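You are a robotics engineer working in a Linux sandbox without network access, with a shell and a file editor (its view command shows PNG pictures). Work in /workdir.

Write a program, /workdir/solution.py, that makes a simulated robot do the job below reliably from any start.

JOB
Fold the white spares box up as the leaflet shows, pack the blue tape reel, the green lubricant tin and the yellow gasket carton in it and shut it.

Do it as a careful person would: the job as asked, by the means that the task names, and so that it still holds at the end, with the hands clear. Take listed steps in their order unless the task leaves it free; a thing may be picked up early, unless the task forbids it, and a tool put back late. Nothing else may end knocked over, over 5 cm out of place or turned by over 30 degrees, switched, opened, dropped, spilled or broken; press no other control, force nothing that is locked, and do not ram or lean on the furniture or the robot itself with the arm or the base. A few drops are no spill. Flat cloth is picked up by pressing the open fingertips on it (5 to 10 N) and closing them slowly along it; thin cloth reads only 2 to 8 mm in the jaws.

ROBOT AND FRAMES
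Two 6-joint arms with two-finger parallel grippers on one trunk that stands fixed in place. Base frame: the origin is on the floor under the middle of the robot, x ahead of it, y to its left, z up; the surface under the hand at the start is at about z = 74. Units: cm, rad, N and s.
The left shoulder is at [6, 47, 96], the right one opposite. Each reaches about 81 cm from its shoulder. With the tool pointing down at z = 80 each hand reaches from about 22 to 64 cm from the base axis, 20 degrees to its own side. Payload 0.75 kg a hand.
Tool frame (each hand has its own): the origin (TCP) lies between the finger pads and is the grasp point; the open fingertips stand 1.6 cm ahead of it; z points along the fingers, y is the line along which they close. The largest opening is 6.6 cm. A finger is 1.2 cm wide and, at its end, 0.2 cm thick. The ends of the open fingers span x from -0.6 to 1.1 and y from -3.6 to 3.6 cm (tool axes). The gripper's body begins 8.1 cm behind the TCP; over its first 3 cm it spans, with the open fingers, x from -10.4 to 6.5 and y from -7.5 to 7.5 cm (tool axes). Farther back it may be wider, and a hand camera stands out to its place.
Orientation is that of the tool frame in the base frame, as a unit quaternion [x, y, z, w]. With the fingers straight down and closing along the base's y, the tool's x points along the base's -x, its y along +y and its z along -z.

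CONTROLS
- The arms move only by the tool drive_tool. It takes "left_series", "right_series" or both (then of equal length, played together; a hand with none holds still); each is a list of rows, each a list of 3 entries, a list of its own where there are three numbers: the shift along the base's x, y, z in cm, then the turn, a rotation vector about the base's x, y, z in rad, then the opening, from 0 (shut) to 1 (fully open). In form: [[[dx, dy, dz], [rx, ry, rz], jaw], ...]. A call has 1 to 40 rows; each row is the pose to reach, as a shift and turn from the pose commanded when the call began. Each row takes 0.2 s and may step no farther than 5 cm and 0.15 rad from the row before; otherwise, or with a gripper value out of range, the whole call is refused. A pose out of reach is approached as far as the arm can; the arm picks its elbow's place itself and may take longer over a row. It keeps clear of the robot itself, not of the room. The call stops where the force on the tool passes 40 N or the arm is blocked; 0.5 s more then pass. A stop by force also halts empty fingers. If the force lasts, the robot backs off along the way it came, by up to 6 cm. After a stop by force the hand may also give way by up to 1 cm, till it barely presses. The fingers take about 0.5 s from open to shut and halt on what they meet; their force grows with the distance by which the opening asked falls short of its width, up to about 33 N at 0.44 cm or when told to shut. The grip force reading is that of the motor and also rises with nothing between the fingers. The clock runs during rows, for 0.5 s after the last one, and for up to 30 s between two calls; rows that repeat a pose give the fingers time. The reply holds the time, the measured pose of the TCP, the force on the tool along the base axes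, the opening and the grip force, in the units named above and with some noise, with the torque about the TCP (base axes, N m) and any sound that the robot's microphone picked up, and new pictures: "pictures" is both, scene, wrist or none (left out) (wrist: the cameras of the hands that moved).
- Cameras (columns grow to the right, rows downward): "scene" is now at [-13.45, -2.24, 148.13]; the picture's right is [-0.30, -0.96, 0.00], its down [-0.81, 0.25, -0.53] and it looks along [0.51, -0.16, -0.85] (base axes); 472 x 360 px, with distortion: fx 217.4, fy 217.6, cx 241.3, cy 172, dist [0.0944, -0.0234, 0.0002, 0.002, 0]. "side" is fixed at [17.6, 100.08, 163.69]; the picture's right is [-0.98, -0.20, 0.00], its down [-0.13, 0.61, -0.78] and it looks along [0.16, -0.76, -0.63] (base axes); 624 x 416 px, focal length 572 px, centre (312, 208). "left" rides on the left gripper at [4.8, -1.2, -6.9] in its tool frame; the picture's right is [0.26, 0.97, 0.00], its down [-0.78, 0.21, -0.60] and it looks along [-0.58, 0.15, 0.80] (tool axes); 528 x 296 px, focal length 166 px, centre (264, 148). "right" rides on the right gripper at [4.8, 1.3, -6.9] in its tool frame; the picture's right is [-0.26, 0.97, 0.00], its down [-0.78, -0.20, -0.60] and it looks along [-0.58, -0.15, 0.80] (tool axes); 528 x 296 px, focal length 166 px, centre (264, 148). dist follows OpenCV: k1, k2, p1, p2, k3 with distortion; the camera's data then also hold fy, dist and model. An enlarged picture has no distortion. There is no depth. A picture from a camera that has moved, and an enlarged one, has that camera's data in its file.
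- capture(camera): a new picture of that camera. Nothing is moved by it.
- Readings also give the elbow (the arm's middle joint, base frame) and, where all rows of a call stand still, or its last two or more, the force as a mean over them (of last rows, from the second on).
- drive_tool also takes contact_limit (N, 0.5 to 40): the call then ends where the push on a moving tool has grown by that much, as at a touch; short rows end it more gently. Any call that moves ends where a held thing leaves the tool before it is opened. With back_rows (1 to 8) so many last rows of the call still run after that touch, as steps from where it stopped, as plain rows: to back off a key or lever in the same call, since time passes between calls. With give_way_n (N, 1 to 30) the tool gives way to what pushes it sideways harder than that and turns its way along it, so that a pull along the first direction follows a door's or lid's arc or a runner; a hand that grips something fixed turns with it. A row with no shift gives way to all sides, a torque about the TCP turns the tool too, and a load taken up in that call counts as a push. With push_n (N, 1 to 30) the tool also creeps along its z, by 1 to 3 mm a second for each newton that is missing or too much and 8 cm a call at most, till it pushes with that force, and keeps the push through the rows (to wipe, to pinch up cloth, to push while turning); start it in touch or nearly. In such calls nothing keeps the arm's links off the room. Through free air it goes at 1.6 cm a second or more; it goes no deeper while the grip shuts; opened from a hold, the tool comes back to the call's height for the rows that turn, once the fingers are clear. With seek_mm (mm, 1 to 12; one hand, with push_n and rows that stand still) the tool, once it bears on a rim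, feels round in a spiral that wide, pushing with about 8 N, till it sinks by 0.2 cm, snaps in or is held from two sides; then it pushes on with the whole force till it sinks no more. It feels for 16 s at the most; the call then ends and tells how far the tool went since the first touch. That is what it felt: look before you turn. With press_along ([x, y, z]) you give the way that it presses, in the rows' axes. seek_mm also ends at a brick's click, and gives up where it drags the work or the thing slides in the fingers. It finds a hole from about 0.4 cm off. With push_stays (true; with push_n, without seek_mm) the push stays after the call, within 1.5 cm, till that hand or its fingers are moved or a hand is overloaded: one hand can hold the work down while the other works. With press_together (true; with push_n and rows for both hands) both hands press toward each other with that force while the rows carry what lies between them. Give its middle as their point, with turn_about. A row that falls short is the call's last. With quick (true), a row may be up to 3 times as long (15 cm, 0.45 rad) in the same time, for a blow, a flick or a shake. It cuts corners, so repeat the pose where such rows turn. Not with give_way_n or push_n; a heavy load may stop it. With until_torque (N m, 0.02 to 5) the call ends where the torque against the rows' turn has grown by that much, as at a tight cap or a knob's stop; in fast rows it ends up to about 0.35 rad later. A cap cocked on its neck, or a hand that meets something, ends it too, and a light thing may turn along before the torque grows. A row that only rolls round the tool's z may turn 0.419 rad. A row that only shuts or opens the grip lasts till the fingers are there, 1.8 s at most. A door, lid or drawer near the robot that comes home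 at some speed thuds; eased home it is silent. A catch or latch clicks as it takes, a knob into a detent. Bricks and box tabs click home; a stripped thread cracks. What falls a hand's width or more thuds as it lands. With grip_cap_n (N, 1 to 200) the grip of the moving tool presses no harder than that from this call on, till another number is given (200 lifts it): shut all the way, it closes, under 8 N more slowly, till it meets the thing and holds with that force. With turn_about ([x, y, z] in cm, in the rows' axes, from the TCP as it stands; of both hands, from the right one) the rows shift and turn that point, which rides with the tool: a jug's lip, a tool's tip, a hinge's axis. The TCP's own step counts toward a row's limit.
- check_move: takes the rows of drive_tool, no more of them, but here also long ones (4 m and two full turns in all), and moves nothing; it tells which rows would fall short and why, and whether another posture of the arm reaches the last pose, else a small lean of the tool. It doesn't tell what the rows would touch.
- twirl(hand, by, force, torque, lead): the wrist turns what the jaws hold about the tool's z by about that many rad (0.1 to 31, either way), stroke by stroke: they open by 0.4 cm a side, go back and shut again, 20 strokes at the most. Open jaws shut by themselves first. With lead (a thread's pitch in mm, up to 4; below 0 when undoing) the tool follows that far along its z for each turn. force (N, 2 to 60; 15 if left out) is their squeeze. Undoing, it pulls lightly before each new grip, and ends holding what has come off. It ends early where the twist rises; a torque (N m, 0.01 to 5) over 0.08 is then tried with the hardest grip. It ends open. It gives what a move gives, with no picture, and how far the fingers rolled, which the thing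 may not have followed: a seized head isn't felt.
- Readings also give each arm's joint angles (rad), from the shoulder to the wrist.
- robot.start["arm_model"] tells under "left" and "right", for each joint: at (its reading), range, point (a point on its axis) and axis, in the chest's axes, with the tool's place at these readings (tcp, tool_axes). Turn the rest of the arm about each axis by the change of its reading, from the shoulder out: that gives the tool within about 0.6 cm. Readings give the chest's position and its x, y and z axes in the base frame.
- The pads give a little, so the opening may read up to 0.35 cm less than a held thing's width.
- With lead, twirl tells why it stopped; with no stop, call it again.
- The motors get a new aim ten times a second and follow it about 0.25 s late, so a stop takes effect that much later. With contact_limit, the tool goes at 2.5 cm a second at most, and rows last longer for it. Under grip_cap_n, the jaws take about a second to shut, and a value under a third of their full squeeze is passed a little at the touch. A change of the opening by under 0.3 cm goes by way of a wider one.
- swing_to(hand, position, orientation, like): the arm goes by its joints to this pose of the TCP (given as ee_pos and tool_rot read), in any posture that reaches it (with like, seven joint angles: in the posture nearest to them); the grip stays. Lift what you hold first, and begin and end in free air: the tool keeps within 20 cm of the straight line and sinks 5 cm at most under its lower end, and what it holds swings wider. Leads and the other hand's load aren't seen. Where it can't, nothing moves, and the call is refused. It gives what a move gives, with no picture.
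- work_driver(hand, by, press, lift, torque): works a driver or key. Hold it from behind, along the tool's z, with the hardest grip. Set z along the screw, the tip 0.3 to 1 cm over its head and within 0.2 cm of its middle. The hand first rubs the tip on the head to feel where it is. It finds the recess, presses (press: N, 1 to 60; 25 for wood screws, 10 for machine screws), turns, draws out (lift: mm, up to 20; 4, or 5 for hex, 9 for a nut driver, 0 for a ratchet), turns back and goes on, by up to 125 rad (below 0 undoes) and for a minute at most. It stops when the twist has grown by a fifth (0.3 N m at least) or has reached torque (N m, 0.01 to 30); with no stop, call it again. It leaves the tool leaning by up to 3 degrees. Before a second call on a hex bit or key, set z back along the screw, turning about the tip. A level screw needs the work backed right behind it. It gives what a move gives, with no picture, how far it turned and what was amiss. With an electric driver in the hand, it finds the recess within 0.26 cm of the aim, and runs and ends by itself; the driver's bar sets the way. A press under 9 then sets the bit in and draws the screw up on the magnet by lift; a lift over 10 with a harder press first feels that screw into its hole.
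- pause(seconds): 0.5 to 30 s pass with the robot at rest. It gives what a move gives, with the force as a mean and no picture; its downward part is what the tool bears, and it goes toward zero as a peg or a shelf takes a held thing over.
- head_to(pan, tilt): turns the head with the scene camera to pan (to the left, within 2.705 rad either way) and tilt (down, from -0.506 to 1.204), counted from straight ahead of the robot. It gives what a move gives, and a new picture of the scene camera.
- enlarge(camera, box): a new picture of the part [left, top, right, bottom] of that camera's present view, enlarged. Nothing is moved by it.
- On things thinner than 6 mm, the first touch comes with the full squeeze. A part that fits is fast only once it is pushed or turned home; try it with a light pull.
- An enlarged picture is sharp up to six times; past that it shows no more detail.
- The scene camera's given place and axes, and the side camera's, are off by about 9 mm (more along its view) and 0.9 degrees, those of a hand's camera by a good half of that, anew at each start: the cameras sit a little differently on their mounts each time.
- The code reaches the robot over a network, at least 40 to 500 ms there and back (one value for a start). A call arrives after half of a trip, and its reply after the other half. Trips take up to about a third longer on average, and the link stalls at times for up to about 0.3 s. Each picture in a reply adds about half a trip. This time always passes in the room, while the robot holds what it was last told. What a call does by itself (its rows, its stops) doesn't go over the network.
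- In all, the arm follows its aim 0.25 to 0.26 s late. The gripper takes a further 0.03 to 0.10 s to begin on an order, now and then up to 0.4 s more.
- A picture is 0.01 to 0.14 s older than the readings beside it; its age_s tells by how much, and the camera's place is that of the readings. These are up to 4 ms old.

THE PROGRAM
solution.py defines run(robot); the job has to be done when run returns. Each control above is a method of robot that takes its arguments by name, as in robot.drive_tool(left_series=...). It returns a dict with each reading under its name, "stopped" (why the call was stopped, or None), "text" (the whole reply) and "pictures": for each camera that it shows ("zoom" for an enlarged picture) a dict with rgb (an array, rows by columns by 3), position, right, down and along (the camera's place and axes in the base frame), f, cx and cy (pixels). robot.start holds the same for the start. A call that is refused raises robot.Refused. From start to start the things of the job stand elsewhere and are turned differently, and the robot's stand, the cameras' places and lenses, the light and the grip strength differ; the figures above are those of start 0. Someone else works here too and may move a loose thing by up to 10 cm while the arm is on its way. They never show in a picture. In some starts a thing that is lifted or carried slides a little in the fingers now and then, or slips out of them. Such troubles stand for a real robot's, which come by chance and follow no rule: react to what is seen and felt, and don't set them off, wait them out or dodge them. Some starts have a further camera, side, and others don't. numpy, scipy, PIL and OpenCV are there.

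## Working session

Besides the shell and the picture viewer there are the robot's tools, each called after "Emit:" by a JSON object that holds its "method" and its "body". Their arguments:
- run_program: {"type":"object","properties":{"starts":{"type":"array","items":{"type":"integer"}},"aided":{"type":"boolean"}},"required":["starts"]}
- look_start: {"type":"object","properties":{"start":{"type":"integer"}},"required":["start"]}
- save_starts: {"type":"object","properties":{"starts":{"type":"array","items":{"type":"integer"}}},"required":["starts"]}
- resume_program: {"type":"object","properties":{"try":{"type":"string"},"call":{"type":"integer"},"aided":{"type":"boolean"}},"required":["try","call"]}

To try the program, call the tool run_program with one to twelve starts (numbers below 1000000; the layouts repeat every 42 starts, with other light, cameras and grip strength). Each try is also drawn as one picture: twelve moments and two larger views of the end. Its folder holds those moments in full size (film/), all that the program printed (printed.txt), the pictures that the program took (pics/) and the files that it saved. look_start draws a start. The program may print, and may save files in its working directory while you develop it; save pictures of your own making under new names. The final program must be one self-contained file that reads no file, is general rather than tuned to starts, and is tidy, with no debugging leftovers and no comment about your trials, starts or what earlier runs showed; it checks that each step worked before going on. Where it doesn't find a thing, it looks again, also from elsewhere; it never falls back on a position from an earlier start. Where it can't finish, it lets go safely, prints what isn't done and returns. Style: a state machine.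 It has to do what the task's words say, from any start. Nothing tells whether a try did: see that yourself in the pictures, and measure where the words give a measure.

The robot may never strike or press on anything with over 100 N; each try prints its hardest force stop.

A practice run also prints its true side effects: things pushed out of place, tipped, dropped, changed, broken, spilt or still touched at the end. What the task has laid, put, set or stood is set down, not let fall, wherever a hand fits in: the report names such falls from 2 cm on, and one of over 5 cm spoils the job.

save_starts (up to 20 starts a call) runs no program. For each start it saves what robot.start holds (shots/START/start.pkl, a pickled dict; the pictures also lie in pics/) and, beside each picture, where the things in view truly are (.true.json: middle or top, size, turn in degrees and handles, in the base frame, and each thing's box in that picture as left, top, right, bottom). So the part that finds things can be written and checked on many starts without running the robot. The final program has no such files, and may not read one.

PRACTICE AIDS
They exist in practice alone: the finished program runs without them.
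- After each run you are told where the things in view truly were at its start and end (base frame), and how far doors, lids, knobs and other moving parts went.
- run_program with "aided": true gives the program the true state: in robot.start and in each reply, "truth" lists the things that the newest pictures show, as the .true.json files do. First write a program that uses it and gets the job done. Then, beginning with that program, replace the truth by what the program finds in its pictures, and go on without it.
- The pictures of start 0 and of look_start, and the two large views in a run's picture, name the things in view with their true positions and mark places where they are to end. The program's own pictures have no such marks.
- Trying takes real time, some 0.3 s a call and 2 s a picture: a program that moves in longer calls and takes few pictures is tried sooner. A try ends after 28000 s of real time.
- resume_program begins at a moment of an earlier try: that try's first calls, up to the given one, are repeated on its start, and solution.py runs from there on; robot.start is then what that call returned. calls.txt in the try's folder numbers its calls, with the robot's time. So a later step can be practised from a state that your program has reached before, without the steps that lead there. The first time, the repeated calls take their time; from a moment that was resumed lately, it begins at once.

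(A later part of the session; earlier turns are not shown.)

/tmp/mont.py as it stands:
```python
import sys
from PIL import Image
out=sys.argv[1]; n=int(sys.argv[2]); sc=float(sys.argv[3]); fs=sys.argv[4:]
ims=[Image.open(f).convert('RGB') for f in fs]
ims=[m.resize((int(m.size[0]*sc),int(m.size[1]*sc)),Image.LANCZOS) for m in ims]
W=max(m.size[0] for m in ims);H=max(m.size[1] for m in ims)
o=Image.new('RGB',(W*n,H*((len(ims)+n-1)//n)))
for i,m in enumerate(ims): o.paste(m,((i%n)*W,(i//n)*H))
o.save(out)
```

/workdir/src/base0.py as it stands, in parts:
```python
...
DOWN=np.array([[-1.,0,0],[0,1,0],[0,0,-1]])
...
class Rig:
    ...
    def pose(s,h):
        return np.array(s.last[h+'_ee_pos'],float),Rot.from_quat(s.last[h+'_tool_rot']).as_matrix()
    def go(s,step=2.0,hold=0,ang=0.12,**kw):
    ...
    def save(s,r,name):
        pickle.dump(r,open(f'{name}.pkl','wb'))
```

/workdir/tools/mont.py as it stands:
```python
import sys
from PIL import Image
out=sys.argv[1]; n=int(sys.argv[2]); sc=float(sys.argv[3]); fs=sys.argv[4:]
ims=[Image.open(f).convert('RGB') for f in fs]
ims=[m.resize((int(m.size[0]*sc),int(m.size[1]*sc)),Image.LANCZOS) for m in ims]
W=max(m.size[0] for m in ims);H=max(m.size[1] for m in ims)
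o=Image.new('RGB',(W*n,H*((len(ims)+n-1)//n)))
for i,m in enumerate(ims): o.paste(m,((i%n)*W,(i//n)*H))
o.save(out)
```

View /tmp/m.png

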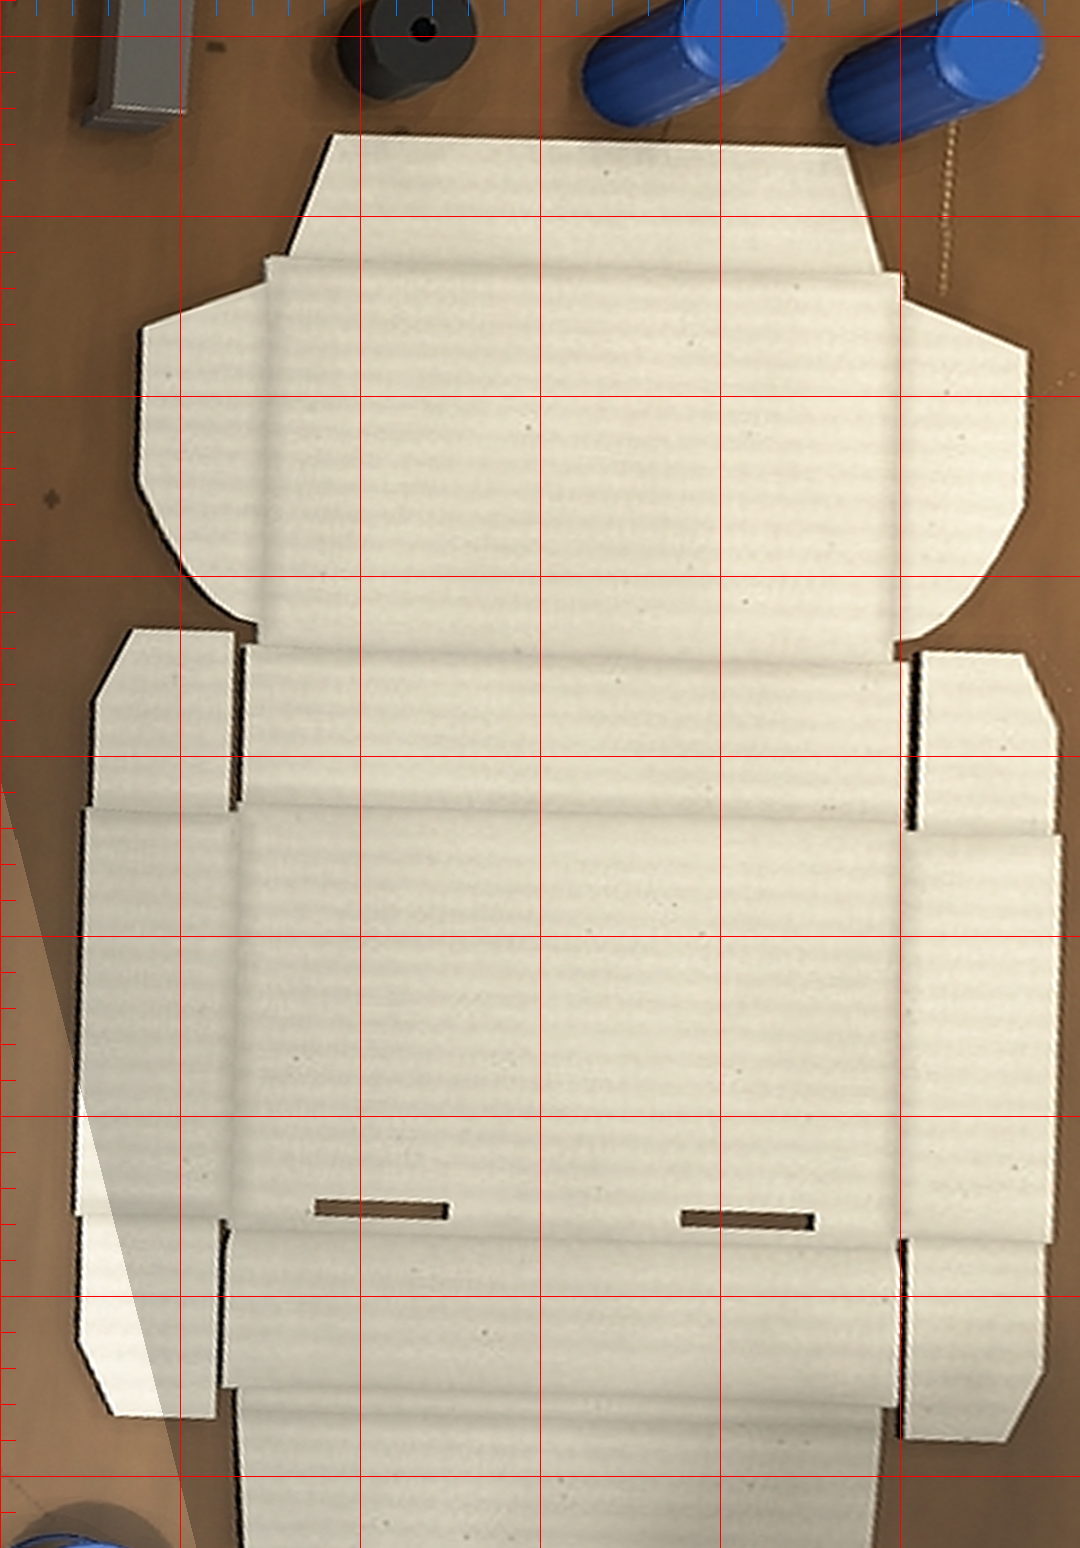

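```bash
cd /workdir; cat > src/geom0.py <<'E'
import numpy as np
def mirror(p): return [(-u,v) for u,v in p][::-1]
def both(p): return p+mirror(p)
SIDE=[(9.15,-5.57),(13.5,-5.57),(13.5,5.57),(9.15,5.57)]
EARB=[(9.42,5.57),(13.35,5.57),(13.35,8.5),(12.3,10.5),(9.42,10.5)]
EARF=[(9.42,-5.57),(9.42,-11.07),(12.3,-11.07),(13.35,-9.1),(13.35,-5.57)]
WING=[(8.7,10.8),(9.3,10.9),(10.0,11.3),(11.0,12.5),(12.2,14.6),(12.2,18.9),(8.7,20.25)]
POLY={'base':both([(9.15,-5.91),(9.15,5.91)]),
'sideR':SIDE,'sideL':mirror(SIDE),'earBR':EARB,'earBL':mirror(EARB),'earFR':EARF,'earFL':mirror(EARF),
'front':both([(9.3,-10.22),(9.3,-6.9),(9.15,-5.91)]),
'top':both([(8.9,-10.88),(8.9,-10.22)]),
'inner':both([(3.4,-14.95),(3.6,-15.3),(6.4,-15.3),(6.6,-14.95),(8.7,-14.95),(8.9,-10.88)]),
'back':both([(9.15,5.91),(9.15,10.22)]),
'lid':both([(8.8,10.22),(8.8,21.0)]),
'wingR':WING,'wingL':mirror(WING),
'flap':both([(8.2,21.0),(7.1,24.45)]),
'slotR':[(3.25,-5.35),(6.9,-5.35),(6.9,-4.85),(3.25,-4.85)],'slotL':mirror([(3.25,-5.35),(6.9,-5.35),(6.9,-4.85),(3.25,-4.85)])}
E
cat > /tmp/r.py <<'E'
import pickle,numpy as np,cv2,sys
sys.path.insert(0,'src')
from geom0 import *
from scipy.spatial.transform import Rotation as Rot
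from scipy.optimize import least_squares
def proj(c,P):
    d=P-c['position']; z=d@c['along']
    return np.stack([c['cx']+c['f']*(d@c['right'])/z,c['cy']+c['f']*(d@c['down'])/z],-1)
a=np.radians(3.0);c0=np.array([44.9,10.3,74.3])
ex=np.array([np.cos(a),np.sin(a),0]);ey=np.array([-np.sin(a),np.cos(a),0])
px=np.array([(86,807),(1061,836),(77,1216),(1052,1243),(271,256),(901,273),(224,1387),(897,1407)],float)
md=np.array([(-13.5,5.57),(13.5,5.57),(-13.5,-5.57),(13.5,-5.57),(-8.7,21),(8.7,21),(-9.3,-10.22),(9.3,-10.22)])
uv=np.c_[px[:,0]/36-15,26-px[:,1]/36]
H,_=cv2.findHomography(md,uv); print(cv2.perspectiveTransform(md[None],H)[0]-uv)
S=44
u=np.arange(-15,15,1/S);v=np.arange(25.5,-16.5,-1/S)
U,V=np.meshgrid(u,v)
W=cv2.perspectiveTransform(np.dstack([U,V]),H)
P=c0+W[...,:1]*ex+W[...,1:]*ey
out=np.zeros(U.shape+(3,),np.uint8)
for i in [0,3,4,1,2]:
    c=pickle.load(open(f'runs/005_start10/z{i}.pkl','rb'))['pictures']['zoom']
    q=proj(c,P).astype(np.float32)
    im=cv2.remap(c['rgb'],q[...,0]-.5,q[...,1]-.5,cv2.INTER_CUBIC)
    m=(q[...,0]>2)&(q[...,0]<469)&(q[...,1]>2)&(q[...,1]<354)
    out[m]=im[m]
for n,p in POLY.items():
    p=np.array(p); cv2.polylines(out,[np.round(np.c_[(p[:,0]+15)*S,(25.5-p[:,1])*S]*8).astype(np.int32)],True,(255,0,0),1,cv2.LINE_AA,3)
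cv2.imwrite('/tmp/m.png',out[...,::-1])
E
python3 /tmp/r.py
```

```text
[[-0.00328064 -0.0645387 ]
 [ 0.00514437 -0.03140947]
 [-0.02001323  0.05492155]
 [ 0.01653281  0.02307466]
 [ 0.03274802  0.02707267]
 [-0.03315968  0.00987808]
 [ 0.0028969  -0.01661569]
 [-0.00086726 -0.00238232]]
```

View /tmp/m.png

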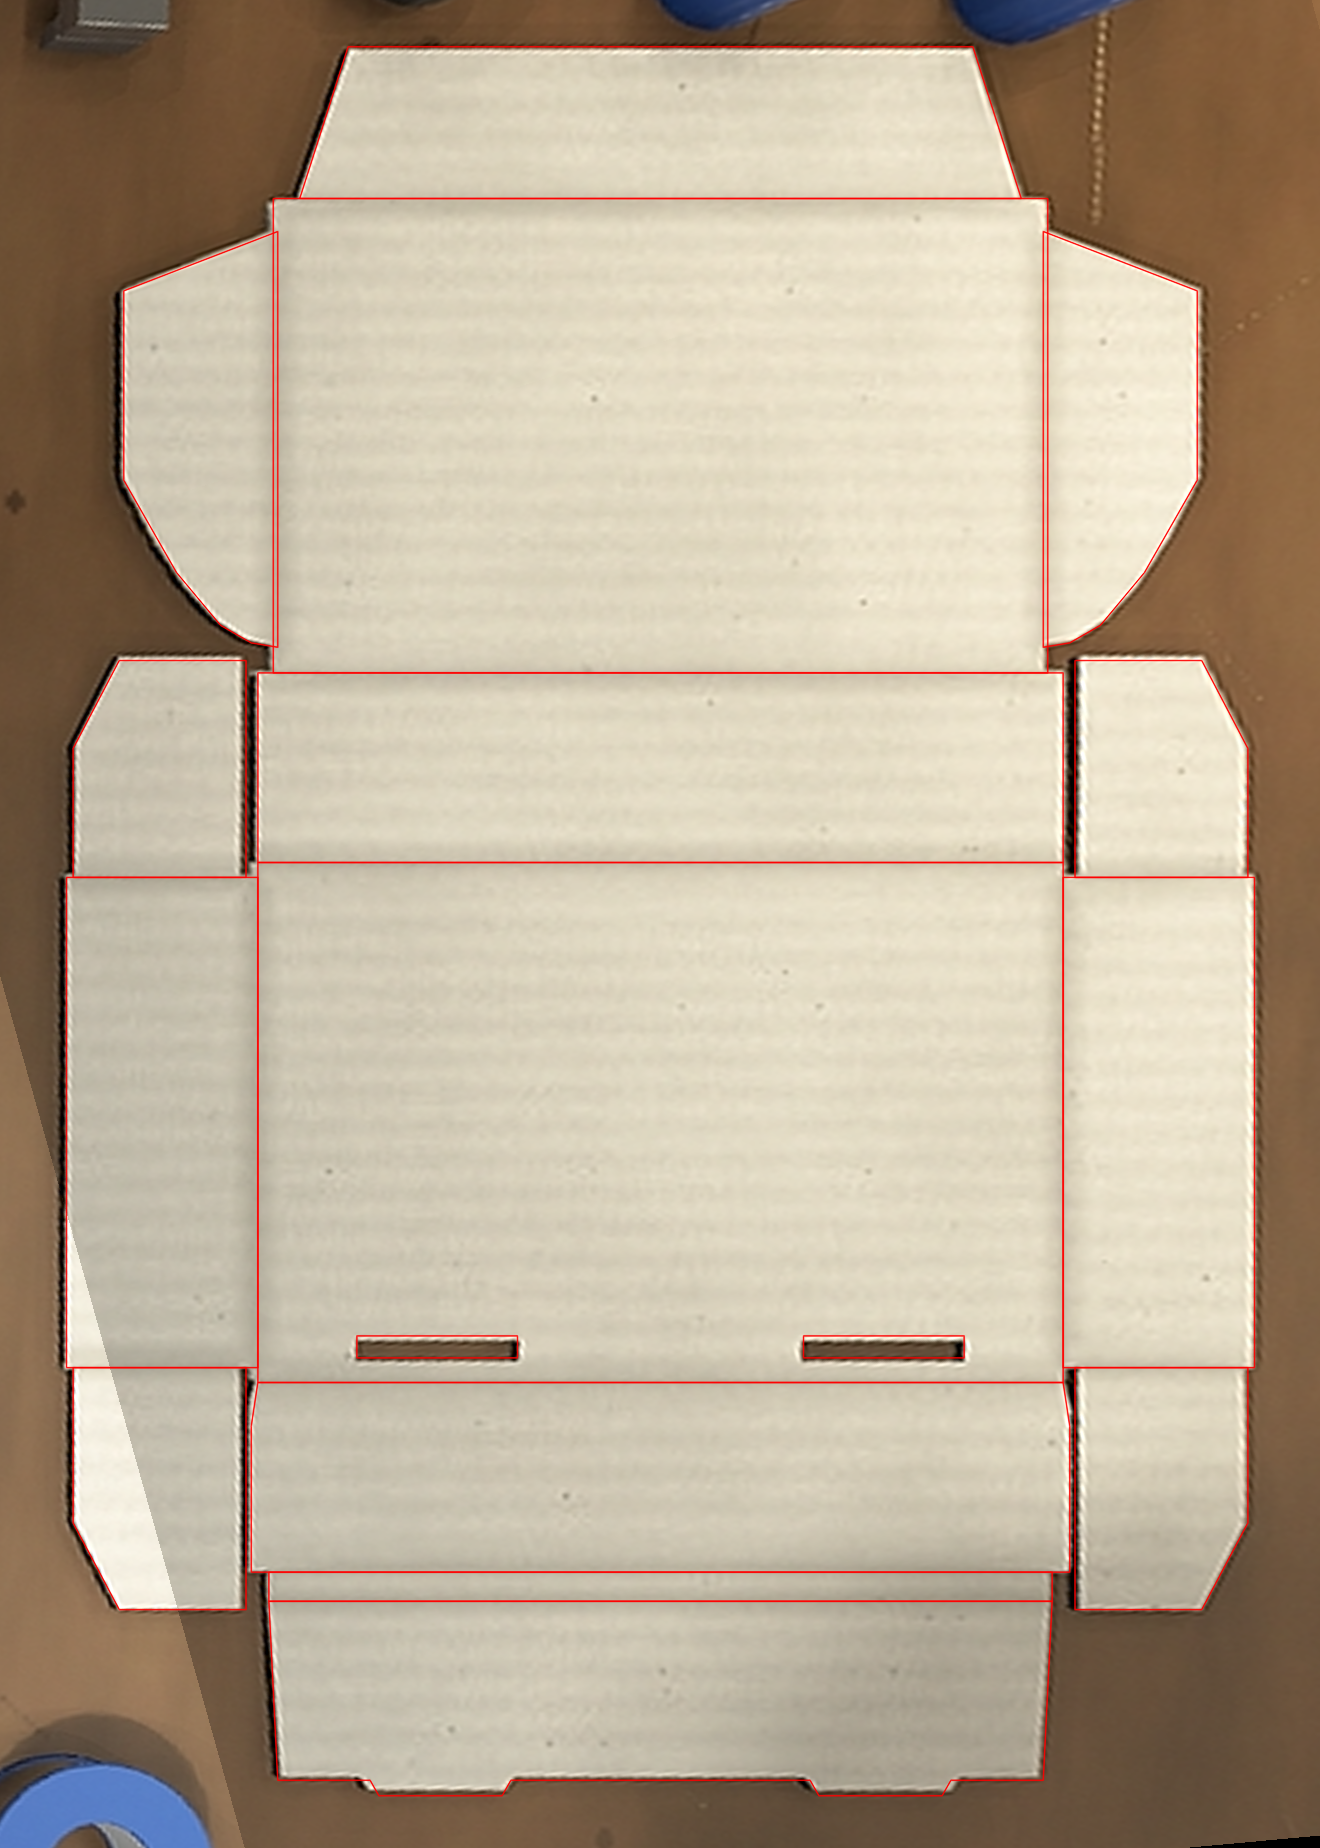

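```bash
cd /workdir; cat >> src/base0.py <<'E'
def proj(c,P):
    d=np.array(P,float)-c['position']; z=d@c['along']
    return np.stack([c['cx']+c['f']*(d@c['right'])/z,c['cy']+c['f']*(d@c['down'])/z],-1)
def zoom_at(g,cam,P,rad,name=None):
    c=g.cams[cam]; q=proj(c,P); z=(np.array(P)-c['position'])@c['along']; w=c['f']*rad/z
    H,W=c['rgb'].shape[:2]; h=w*H/W
    x=np.clip(q[0],w,W-w); y=np.clip(q[1],h,H-h)
    r=g.r.enlarge(camera=cam,box=[int(x-w),int(y-h),int(x+w),int(y+h)])
    if name: g.save(r,name)
    return r
E
cat src/base0.py > solution.py; cat >> solution.py <<'E'
def run(robot):
    g=Rig(robot); g.cams=dict(robot.start['pictures'])
    g.go(left=([35,35,100],DOWN,1),right=([25,-35,105],DOWN,1))
    c=g.cams['side']; a=np.array(c['along']); rt=np.array(c['right']); dn=np.array(c['down'])
    P=np.array([38,25,95.])
    z=-rt*1.0
    for k,(x,j) in enumerate([(a,1),(a,0),(dn,0),(dn,1)]):
        z=rt*-1
        R=np.c_[x,np.cross(z,x),z]
        if k>=2: R=np.c_[-x,np.cross(z,-x),z]
        r=g.go(left=(P,R,j),hold=3); print(r['left_ee_pos'],Rot.from_matrix(g.pose('left')[1]@R.T).magnitude())
        r2=zoom_at(g,'side',P-z*5,13); r2['pose']=g.pose('left'); g.save(r2,f'f{k}')
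E
```

```text
(no output)
```

Emit:
{"method": "run_program", "body": {"starts": [0]}}

```text
start 0: the program ran to its end; ended at 11 s after 9 calls; force stops 0; side effects: none; picture: runs/006_start0/film.png
truly, at the start (base frame, cm): white spares box middle [33.5, 11.3, 74.1], turned -81.0 degrees; blue tape reel middle [42.2, -10.7, 74.8], turned -2.0 degrees; white spares box inside top [33.7, 11.3, 74.3], turned -81.0 degrees; green lubricant tin middle [50.9, -6.8, 74.9], turned -97.0 degrees; yellow gasket carton middle [25.6, -13.5, 74.9], turned 143.0 degrees; white spares box back wall middle [41.5, 12.6, 74.1], turned to -0.0 degrees (shut 90.0, open 0.0); white spares box left back ear middle [39.6, 23.7, 74.1], turned to 0.0 degrees (shut 90.0, open 0.0); white spares box left side middle [31.7, 22.5, 74.1], turned to 0.0 degrees (shut 90.0, open 0.0); white spares box lid middle [48.9, 13.8, 74.1], turned to -0.0 degrees (shut 90.0, open 0.0); white spares box left lid wing middle [47.5, 24.0, 74.1], turned to 0.0 degrees (shut 90.0, open 0.0); white spares box front wall middle [25.5, 10.0, 74.1], turned to -0.0 degrees (shut 90.0, open 0.0); white spares box left front ear middle [23.5, 21.1, 74.1], turned to -0.0 degrees (shut 90.0, open 0.0); white spares box right back ear middle [43.2, 1.5, 74.1], turned to 0.0 degrees (shut 90.0, open 0.0); white spares box wall top middle [23.1, 9.6, 74.1], turned to -0.0 degrees (shut 90.0, open 0.0); white spares box right side middle [35.3, 0.1, 74.1], turned to 0.0 degrees (shut 90.0, open 0.0); black diffuser middle [36.1, -29.2, 75.2], turned -90.0 degrees
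truly, at the end (base frame, cm): white spares box middle [33.5, 11.3, 74.1], turned -81.0 degrees; blue tape reel middle [42.2, -10.7, 74.8], turned -2.0 degrees; white spares box inside top [33.7, 11.3, 74.3], turned -81.0 degrees; green lubricant tin middle [50.9, -6.8, 74.9], turned -97.0 degrees; yellow gasket carton middle [25.6, -13.5, 74.9], turned 143.0 degrees; white spares box left back ear middle [39.6, 23.7, 74.1], turned to 0.0 degrees (shut 90.0, open 0.0); white spares box left side middle [31.7, 22.5, 74.1], turned to 0.0 degrees (shut 90.0, open 0.0); black thumb knob middle [37.8, 36.8, 74.9], turned -90.0 degrees; blue valve cap middle [45.0, 36.8, 75.7], turned -90.0 degrees; white spares box left lid wing middle [47.5, 24.0, 74.1], turned to 0.0 degrees (shut 90.0, open 0.0); clamp bridge middle [30.8, 40.0, 74.7], turned 0.0 degrees; white spares box back wall middle [41.5, 12.6, 74.1], turned to -0.0 degrees (shut 90.0, open 0.0); white spares box left front ear middle [23.5, 21.1, 74.1], turned to -0.0 degrees (shut 90.0, open 0.0); black thumb knob middle [37.8, 43.2, 74.9], turned -90.0 degrees; blue valve cap middle [51.8, 36.8, 75.7], turned -90.0 degrees; blue valve cap middle [45.0, 43.2, 75.7], turned -90.0 degrees
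truly, parts that move: white spares box back wall turns from 90 (shut) to 0 (open) degrees: -0 at the start, -0 to -0 on the way, -0 at the end; white spares box left back ear turns from 90 (shut) to 0 (open) degrees: 0 at the start, 0 to 0 on the way, 0 at the end; white spares box left side turns from 90 (shut) to 0 (open) degrees: 0 at the start, 0 to 0 on the way, 0 at the end; white spares box lid turns from 90 (shut) to 0 (open) degrees: -0 at the start, -0 to -0 on the way, -0 at the end; white spares box left lid wing turns from 90 (shut) to 0 (open) degrees: 0 at the start, 0 to 0 on the way, 0 at the end; white spares box front wall turns from 90 (shut) to 0 (open) degrees: -0 at the start, -0 to -0 on the way, -0 at the end; white spares box left front ear turns from 90 (shut) to 0 (open) degrees: -0 at the start, -0 to -0 on the way, -0 at the end; white spares box right back ear turns from 90 (shut) to 0 (open) degrees: 0 at the start, 0 to 0 on the way, 0 at the end
[37.35, 27.66, 96.96] 0.4607193581345562
[37.31, 27.64, 96.89] 0.45821463118119216
[37.31, 27.63, 96.89] 1.8340554688549644
[37.31, 27.57, 96.92] 1.834013832450366
```

```bash
cd /workdir; python3 tools/mont.py /tmp/m.png 2 1.3 $(ls runs/006_start0/pics/*zoom.png | head -2)
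```

```text
(no output)
```

View /tmp/m.png

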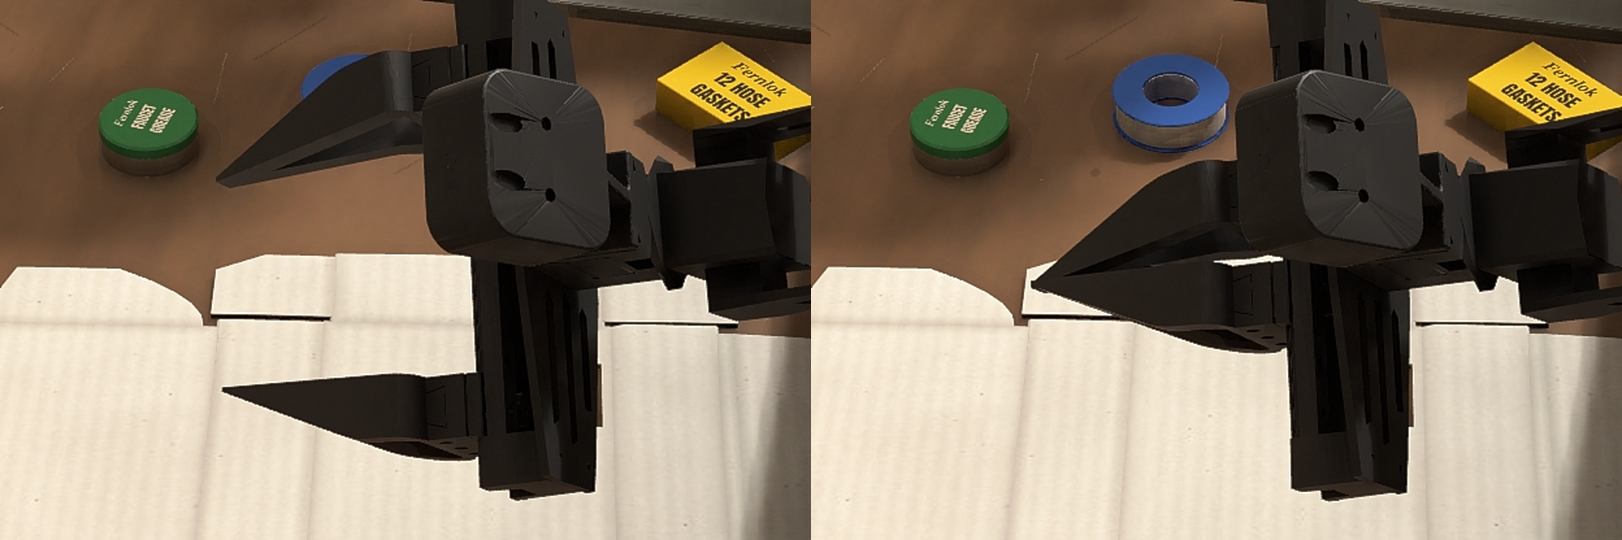

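```bash
cd /workdir; cat > src/kin0.py <<'E'
class Kin:
    """Forward and inverse kinematics of one arm, from robot.start['arm_model']."""
    def __init__(s,start,h):
        m=start['arm_model'][h]; k=[0,1,3,4,5,6]
        A=np.array(start['chest axes']).T; c=np.array(start['chest position'])
        s.q0=np.array(m['at'])[k]; s.lim=np.array(m['range'])[k]
        s.pt=np.array(m['point'])[k]@A.T+c; ax=np.array(m['axis'])[k]@A.T; s.ax=ax/np.linalg.norm(ax,axis=1)[:,None]
        s.p0=A@np.array(m['tcp'])+c; s.R0=Rot.from_matrix(A@np.array(m['tool_axes']).T).as_matrix()
    def fk(s,q,full=False):
        R=np.eye(3); t=np.zeros(3); P=[];W=[]
        Rs=Rot.from_rotvec(s.ax*(q-s.q0)[:,None]).as_matrix()
        for i in range(6):
            P.append(R@s.pt[i]+t); W.append(R@s.ax[i])
            t=t+R@(s.pt[i]-Rs[i]@s.pt[i]); R=R@Rs[i]
        p=R@s.p0+t; Rt=R@s.R0
        return (p,Rt,np.array(P),np.array(W)) if full else (p,Rt)
    def ik(s,p,R,q=None,it=60):
        q=s.q0.copy() if q is None else np.array(q,float)
        for _ in range(it):
            a,B,P,W=s.fk(q,True)
            e=np.r_[p-a,20*Rot.from_matrix(R@B.T).as_rotvec()]
            if np.linalg.norm(e)<0.01: break
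            J=np.r_[np.cross(W,a-P).T,20*W.T]
            d=np.linalg.solve(J.T@J+1.0*np.eye(6),J.T@e)
            q=np.clip(q+d*min(1,0.3/max(1e-9,np.abs(d).max())),s.lim[:,0],s.lim[:,1])
        return q,np.linalg.norm(e)
def q6(r,h): return np.array(r[h+'_joint angles'])[[0,1,3,4,5,6]]
E
cat > /tmp/k.py <<'E'
exec(open('src/base0.py').read());exec(open('src/kin0.py').read())
st=pickle.load(open('shots/0/start.pkl','rb'))
K={h:Kin(st,h) for h in ('left','right')}
print(K['left'].fk(np.array([0.548, -0.372, 1.798, 0.0, 1.731, 0.545])))
c=st['pictures']['side']; a,rt,dn=[np.array(c[k]) for k in ('along','right','down')]
z=(-rt*0.75+dn*0.66); z/=np.linalg.norm(z)
for x in (a,-a,np.cross(a,z),-np.cross(a,z)):
    R=np.c_[x,np.cross(z,x),z]
    print(K['right'].ik(np.array([45,5,90.]),R))
# plate edge
for s in range(0,42):
    st=pickle.load(open(f'shots/{s}/start.pkl','rb')); print(s,st['pictures']['scene']['position'],st['chest position'],st['left_ee_pos'],st['right_ee_pos'],st['pictures']['side']['position'], st['pictures']['scene']['f'],st['pictures']['left']['f'],st['pictures']['left']['rgb'].shape,st['pictures']['scene']['rgb'].shape) if s<12 else 0
E
python3 /tmp/k.py
```

```text
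(array([ 26.51,  34.49, 110.46]), array([[-1.  ,  0.  , -0.01],
       [ 0.  ,  1.  ,  0.01],
       [ 0.01,  0.01, -1.  ]]))
(array([ 1.  ,  0.65,  1.47, -1.55,  0.25,  0.95]), np.float64(0.007528189130856845))
(array([ 1.  ,  0.65,  1.46, -1.45,  0.24,  3.05]), np.float64(18.764670765250106))
(array([ 1.  ,  0.65,  1.47, -1.56,  0.25, -0.61]), np.float64(0.0018934859285240002))
(array([ 1.  ,  0.65,  1.47, -1.55,  0.25,  2.53]), np.float64(0.002102858048116817))
0 [-13.45  -2.24 148.13] [0.0, 0.01, 95.99] [38.2, 16.89, 97.72] [37.01, -19.24, 102.48] [ 17.6  100.08 163.69] 217.4 165.5 (296, 528, 3) (360, 472, 3)
1 [-12.4   -2.02 149.25] [-0.0, 0.0, 96.01] [37.75, 17.81, 99.89] [32.0, -14.95, 102.94] [ 13.49  60.08 139.14] 177.7 165.5 (296, 528, 3) (360, 472, 3)
2 [-13.4   -0.34 147.86] [-0.0, -0.01, 96.0] [42.06, 33.4, 105.88] [28.03, -6.76, 105.55] [ -4.38 -21.49 158.79] 210.3 165.5 (296, 528, 3) (360, 472, 3)
3 [-12.04   1.86 148.69] [-0.01, -0.0, 95.99] [37.02, 19.35, 101.64] [33.86, -9.71, 101.19] [ 19.56  65.99 155.34] 235.6 165.5 (296, 528, 3) (360, 472, 3)
4 [-12.85   1.99 148.7 ] [-0.0, -0.0, 95.99] [37.45, 18.37, 97.31] [27.57, -8.49, 105.89] [ 55.71  69.29 137.11] 215.1 165.5 (296, 528, 3) (360, 472, 3)
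5 [-12.98   4.14 149.57] [0.01, 0.0, 95.99] [38.75, 35.92, 103.86] [28.67, 0.97, 97.83] [ -6.04  73.39 138.84] 192.5 165.5 (296, 528, 3) (360, 472, 3)
6 [-12.03   2.85 150.15] [0.01, -0.01, 96.01] [37.86, 17.58, 99.86] [26.65, -11.18, 106.71] [ 18.43  70.85 144.8 ] 202.1 165.5 (296, 528, 3) (360, 472, 3)
7 [-13.52  -0.07 147.73] [0.01, -0.01, 95.99] [37.34, 18.76, 99.24] [27.71, -8.09, 105.84] [ 33.44 -56.16 139.89] 202.8 165.5 (296, 528, 3) (360, 472, 3)
8 [-13.73   0.78 147.59] [-0.0, 0.01, 95.99] [31.61, 15.88, 106.24] [38.61, -15.63, 97.65] [ 20.71  66.66 151.25] 191.7 165.5 (296, 528, 3) (360, 472, 3)
9 [-14.08   2.   147.5 ] [-0.0, -0.01, 96.0] [43.84, 35.59, 102.29] [34.92, -3.39, 96.31] [ 68.03  83.6  175.14] 179.5 165.5 (296, 528, 3) (360, 472, 3)
10 [-12.7   -2.46 149.04] [-0.01, -0.01, 95.99] [32.12, 14.78, 103.12] [32.56, -13.54, 99.67] [ 23.34 101.48 167.86] 210.0 165.5 (296, 528, 3) (360, 472, 3)
11 [-12.65   3.01 149.34] [0.0, 0.01, 95.99] [40.19, 25.93, 102.33] [28.41, -4.8, 102.05] [ 30.86  83.65 136.44] 236.8 165.5 (296, 528, 3) (360, 472, 3)
```

```bash
cd /workdir; cat src/base0.py src/kin0.py > solution.py; cat >> solution.py <<'E'
def run(robot):
    g=Rig(robot); g.cams=dict(robot.start['pictures'])
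    g.go(left=([20,40,110],DOWN,1),right=([35,-15,100],DOWN,1))
    c=g.cams['side']; a=np.array(c['along']); rt=np.array(c['right']); dn=np.array(c['down'])
    P=np.array([42,10,88.])
    a=P-c['position']; a/=np.linalg.norm(a)
    z=(-rt*0.75+dn*0.66); z-=a*(z@a); z/=np.linalg.norm(z)
    for k,(x,j) in enumerate([(a,1),(a,0),(np.cross(a,z),0),(np.cross(a,z),1)]):
        R=np.c_[x,np.cross(z,x),z]
        r=g.go(right=(P,R,j),hold=3); print(r['right_ee_pos'],Rot.from_matrix(g.pose('right')[1]@R.T).magnitude())
        r2=zoom_at(g,'side',P-z*5,13); r2['pose']=g.pose('right'); g.save(r2,f'f{k}')
E
```

```text
(no output)
```

Emit:
{"method": "run_program", "body": {"starts": [0]}}

```text
start 0: the program ran to its end; ended at 16 s after 9 calls; force stops 0; side effects: none; picture: runs/007_start0/film.png
truly, at the start (base frame, cm): white spares box middle [33.5, 11.3, 74.1], turned -81.0 degrees; blue tape reel middle [42.2, -10.7, 74.8], turned -2.0 degrees; white spares box inside top [33.7, 11.3, 74.3], turned -81.0 degrees; green lubricant tin middle [50.9, -6.8, 74.9], turned -97.0 degrees; yellow gasket carton middle [25.6, -13.5, 74.9], turned 143.0 degrees; white spares box back wall middle [41.5, 12.6, 74.1], turned to -0.0 degrees (shut 90.0, open 0.0); white spares box left back ear middle [39.6, 23.7, 74.1], turned to 0.0 degrees (shut 90.0, open 0.0); white spares box left side middle [31.7, 22.5, 74.1], turned to 0.0 degrees (shut 90.0, open 0.0); white spares box lid middle [48.9, 13.8, 74.1], turned to -0.0 degrees (shut 90.0, open 0.0); white spares box left lid wing middle [47.5, 24.0, 74.1], turned to 0.0 degrees (shut 90.0, open 0.0); white spares box front wall middle [25.5, 10.0, 74.1], turned to -0.0 degrees (shut 90.0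, open 0.0); white spares box left front ear middle [23.5, 21.1, 74.1], turned to -0.0 degrees (shut 90.0, open 0.0); white spares box right back ear middle [43.2, 1.5, 74.1], turned to 0.0 degrees (shut 90.0, open 0.0); white spares box wall top middle [23.1, 9.6, 74.1], turned to -0.0 degrees (shut 90.0, open 0.0); white spares box right side middle [35.3, 0.1, 74.1], turned to 0.0 degrees (shut 90.0, open 0.0); black diffuser middle [36.1, -29.2, 75.2], turned -90.0 degrees
truly, at the end (base frame, cm): white spares box middle [33.5, 11.3, 74.1], turned -81.0 degrees; blue tape reel middle [42.2, -10.7, 74.8], turned -2.0 degrees; white spares box inside top [33.7, 11.3, 74.3], turned -81.0 degrees; green lubricant tin middle [50.9, -6.8, 74.9], turned -97.0 degrees; yellow gasket carton middle [25.6, -13.5, 74.9], turned 143.0 degrees; white spares box back wall middle [41.5, 12.6, 74.1], turned to -0.0 degrees (shut 90.0, open 0.0); white spares box right back ear middle [43.2, 1.5, 74.1], turned to 0.0 degrees (shut 90.0, open 0.0); white spares box lid middle [48.9, 13.8, 74.1], turned to -0.0 degrees (shut 90.0, open 0.0); white spares box right side middle [35.3, 0.1, 74.1], turned to 0.0 degrees (shut 90.0, open 0.0); white spares box right lid wing middle [50.8, 3.7, 74.1], turned to 0.0 degrees (shut 90.0, open 0.0); white spares box left back ear middle [39.6, 23.7, 74.1], turned to 0.0 degrees (shut 90.0, open 0.0); white spares box front wall middle [25.5, 10.0, 74.1], turned to -0.0 degrees (shut 90.0, open 0.0); white spares box left side middle [31.7, 22.5, 74.1], turned to 0.0 degrees (shut 90.0, open 0.0); white spares box left lid wing middle [47.5, 24.0, 74.1], turned to 0.0 degrees (shut 90.0, open 0.0); white spares box lid flap middle [55.9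, 15.0, 74.1], turned to 0.0 degrees (shut 90.0, open 0.0); white spares box right front ear middle [27.2, -1.2, 74.1], turned to -0.0 degrees (shut 90.0, open 0.0)
truly, parts that move: white spares box back wall turns from 90 (shut) to 0 (open) degrees: -0 at the start, -0 to -0 on the way, -0 at the end; white spares box left back ear turns from 90 (shut) to 0 (open) degrees: 0 at the start, 0 to 0 on the way, 0 at the end; white spares box left side turns from 90 (shut) to 0 (open) degrees: 0 at the start, 0 to 0 on the way, 0 at the end; white spares box lid turns from 90 (shut) to 0 (open) degrees: -0 at the start, -0 to -0 on the way, -0 at the end; white spares box left lid wing turns from 90 (shut) to 0 (open) degrees: 0 at the start, 0 to 0 on the way, 0 at the end; white spares box front wall turns from 90 (shut) to 0 (open) degrees: -0 at the start, -0 to -0 on the way, -0 at the end; white spares box left front ear turns from 90 (shut) to 0 (open) degrees: -0 at the start, -0 to -0 on the way, -0 at the end; white spares box right back ear turns from 90 (shut) to 0 (open) degrees: 0 at the start, 0 to 0 on the way, 0 at the end
[41.56, 9.79, 87.29] 0.03247051432480125
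[41.66, 9.78, 87.34] 0.03247051432480125
[41.97, 9.56, 87.37] 0.0506819670656637
[42.02, 9.55, 87.4] 0.049191049023705254
```

```bash
cd /workdir; cat > /tmp/k.py <<'E'
exec(open('src/base0.py').read())
import glob
d=sorted(glob.glob('runs/*'))[-1]
outs=[]
for k in range(4):
    r=pickle.load(open(f'{d}/f{k}.pkl','rb')); c=r['pictures']['zoom']; p,R=r['pose']
    S=24
    Z,A=np.meshgrid(np.arange(-20,5,1/S),np.arange(-11,11,1/S))
    ax=R[:,1] if k<2 else R[:,0]
    q=proj(c,p+Z[...,None]*R[:,2]+A[...,None]*ax).astype(np.float32)
    im=cv2.remap(c['rgb'],q[...,0]-.5,q[...,1]-.5,cv2.INTER_CUBIC)
    im=(255*(im/255.)**0.6).astype(np.uint8)
    for i in range(0,25,2): cv2.line(im,(i*S,0),(i*S,999),(255,0,0) if i==20 else (0,150,255),1)
    for i in range(1,22,2): cv2.line(im,(0,i*S),(999,i*S),(255,0,0) if i==11 else (0,150,255),1)
    outs.append(im)
cv2.imwrite('/tmp/m.png',np.vstack([np.hstack(outs[:2]),np.hstack(outs[2:])])[...,::-1])
E
python3 /tmp/k.py
```

```text
(no output)
```

View /tmp/m.png

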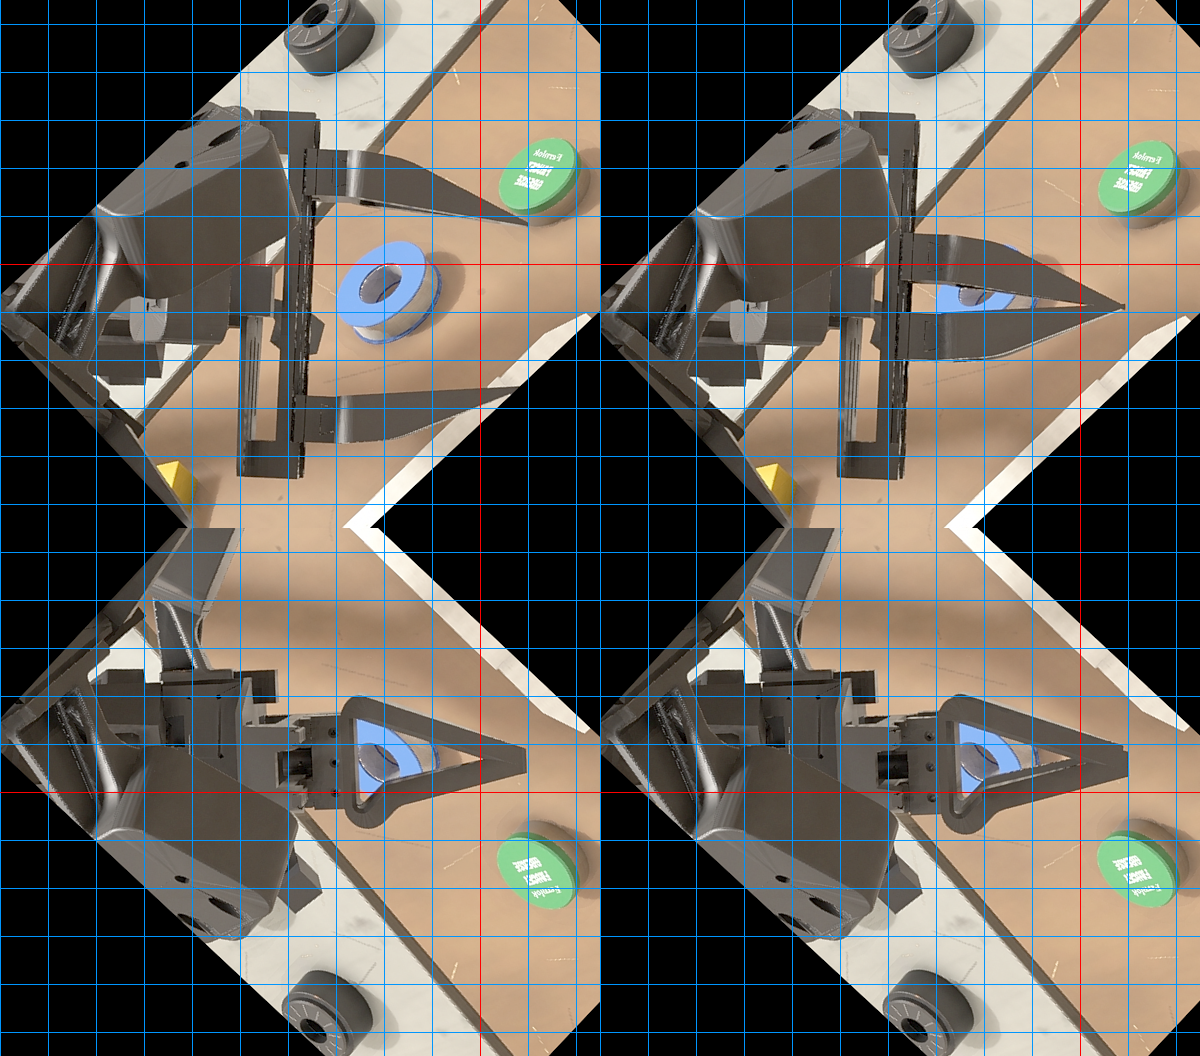

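```bash
cd /workdir; cat > /tmp/k.py <<'E'
exec(open('src/base0.py').read());exec(open('src/geom0.py').read())
import json,glob
def projd(c,P):
    d=P-c['position']; z=d@c['along']; x=d@c['right']/z; y=d@c['down']/z
    if 'dist' in c:
        k1,k2,p1,p2,k3=c['dist']; r=x*x+y*y; f=1+k1*r+k2*r*r
        x,y=x*f+2*p1*x*y+p2*(r+2*x*x),y*f+p1*(r+2*y*y)+2*p2*x*y
    return np.stack([c['cx']+c['f']*x,c['cy']+c.get('fy',c['f'])*y],-1)
S=4.6
outs=[]
for s in [2,5,9,10,12,17,18,23,27,31,41,3]:
    st=pickle.load(open(f'shots/{s}/start.pkl','rb')); c=st['pictures']['scene']
    Y,X=np.meshgrid(np.arange(60,-40,-1/S),np.arange(80,0,-1/S))
    q=projd(c,np.dstack([X,Y,0*X+74])).astype(np.float32)
    im=cv2.remap(c['rgb'],q[...,0]-.5,q[...,1]-.5,cv2.INTER_CUBIC)
    for x in range(0,80,20): cv2.line(im,(0,int((80-x)*S)),(999,int((80-x)*S)),(0,255,255),1)
    for y in range(-40,60,20): cv2.line(im,(int((60-y)*S),0),(int((60-y)*S),999),(255,0,0) if y==0 else (0,255,255),1)
    cv2.putText(im,str(s),(5,20),0,.7,(255,255,0),2)
    outs.append(im)
cv2.imwrite('/tmp/m.png',np.vstack([np.hstack(outs[i:i+4]) for i in (0,4,8)])[...,::-1])
E
python3 /tmp/k.py
```

```text
(no output)
```

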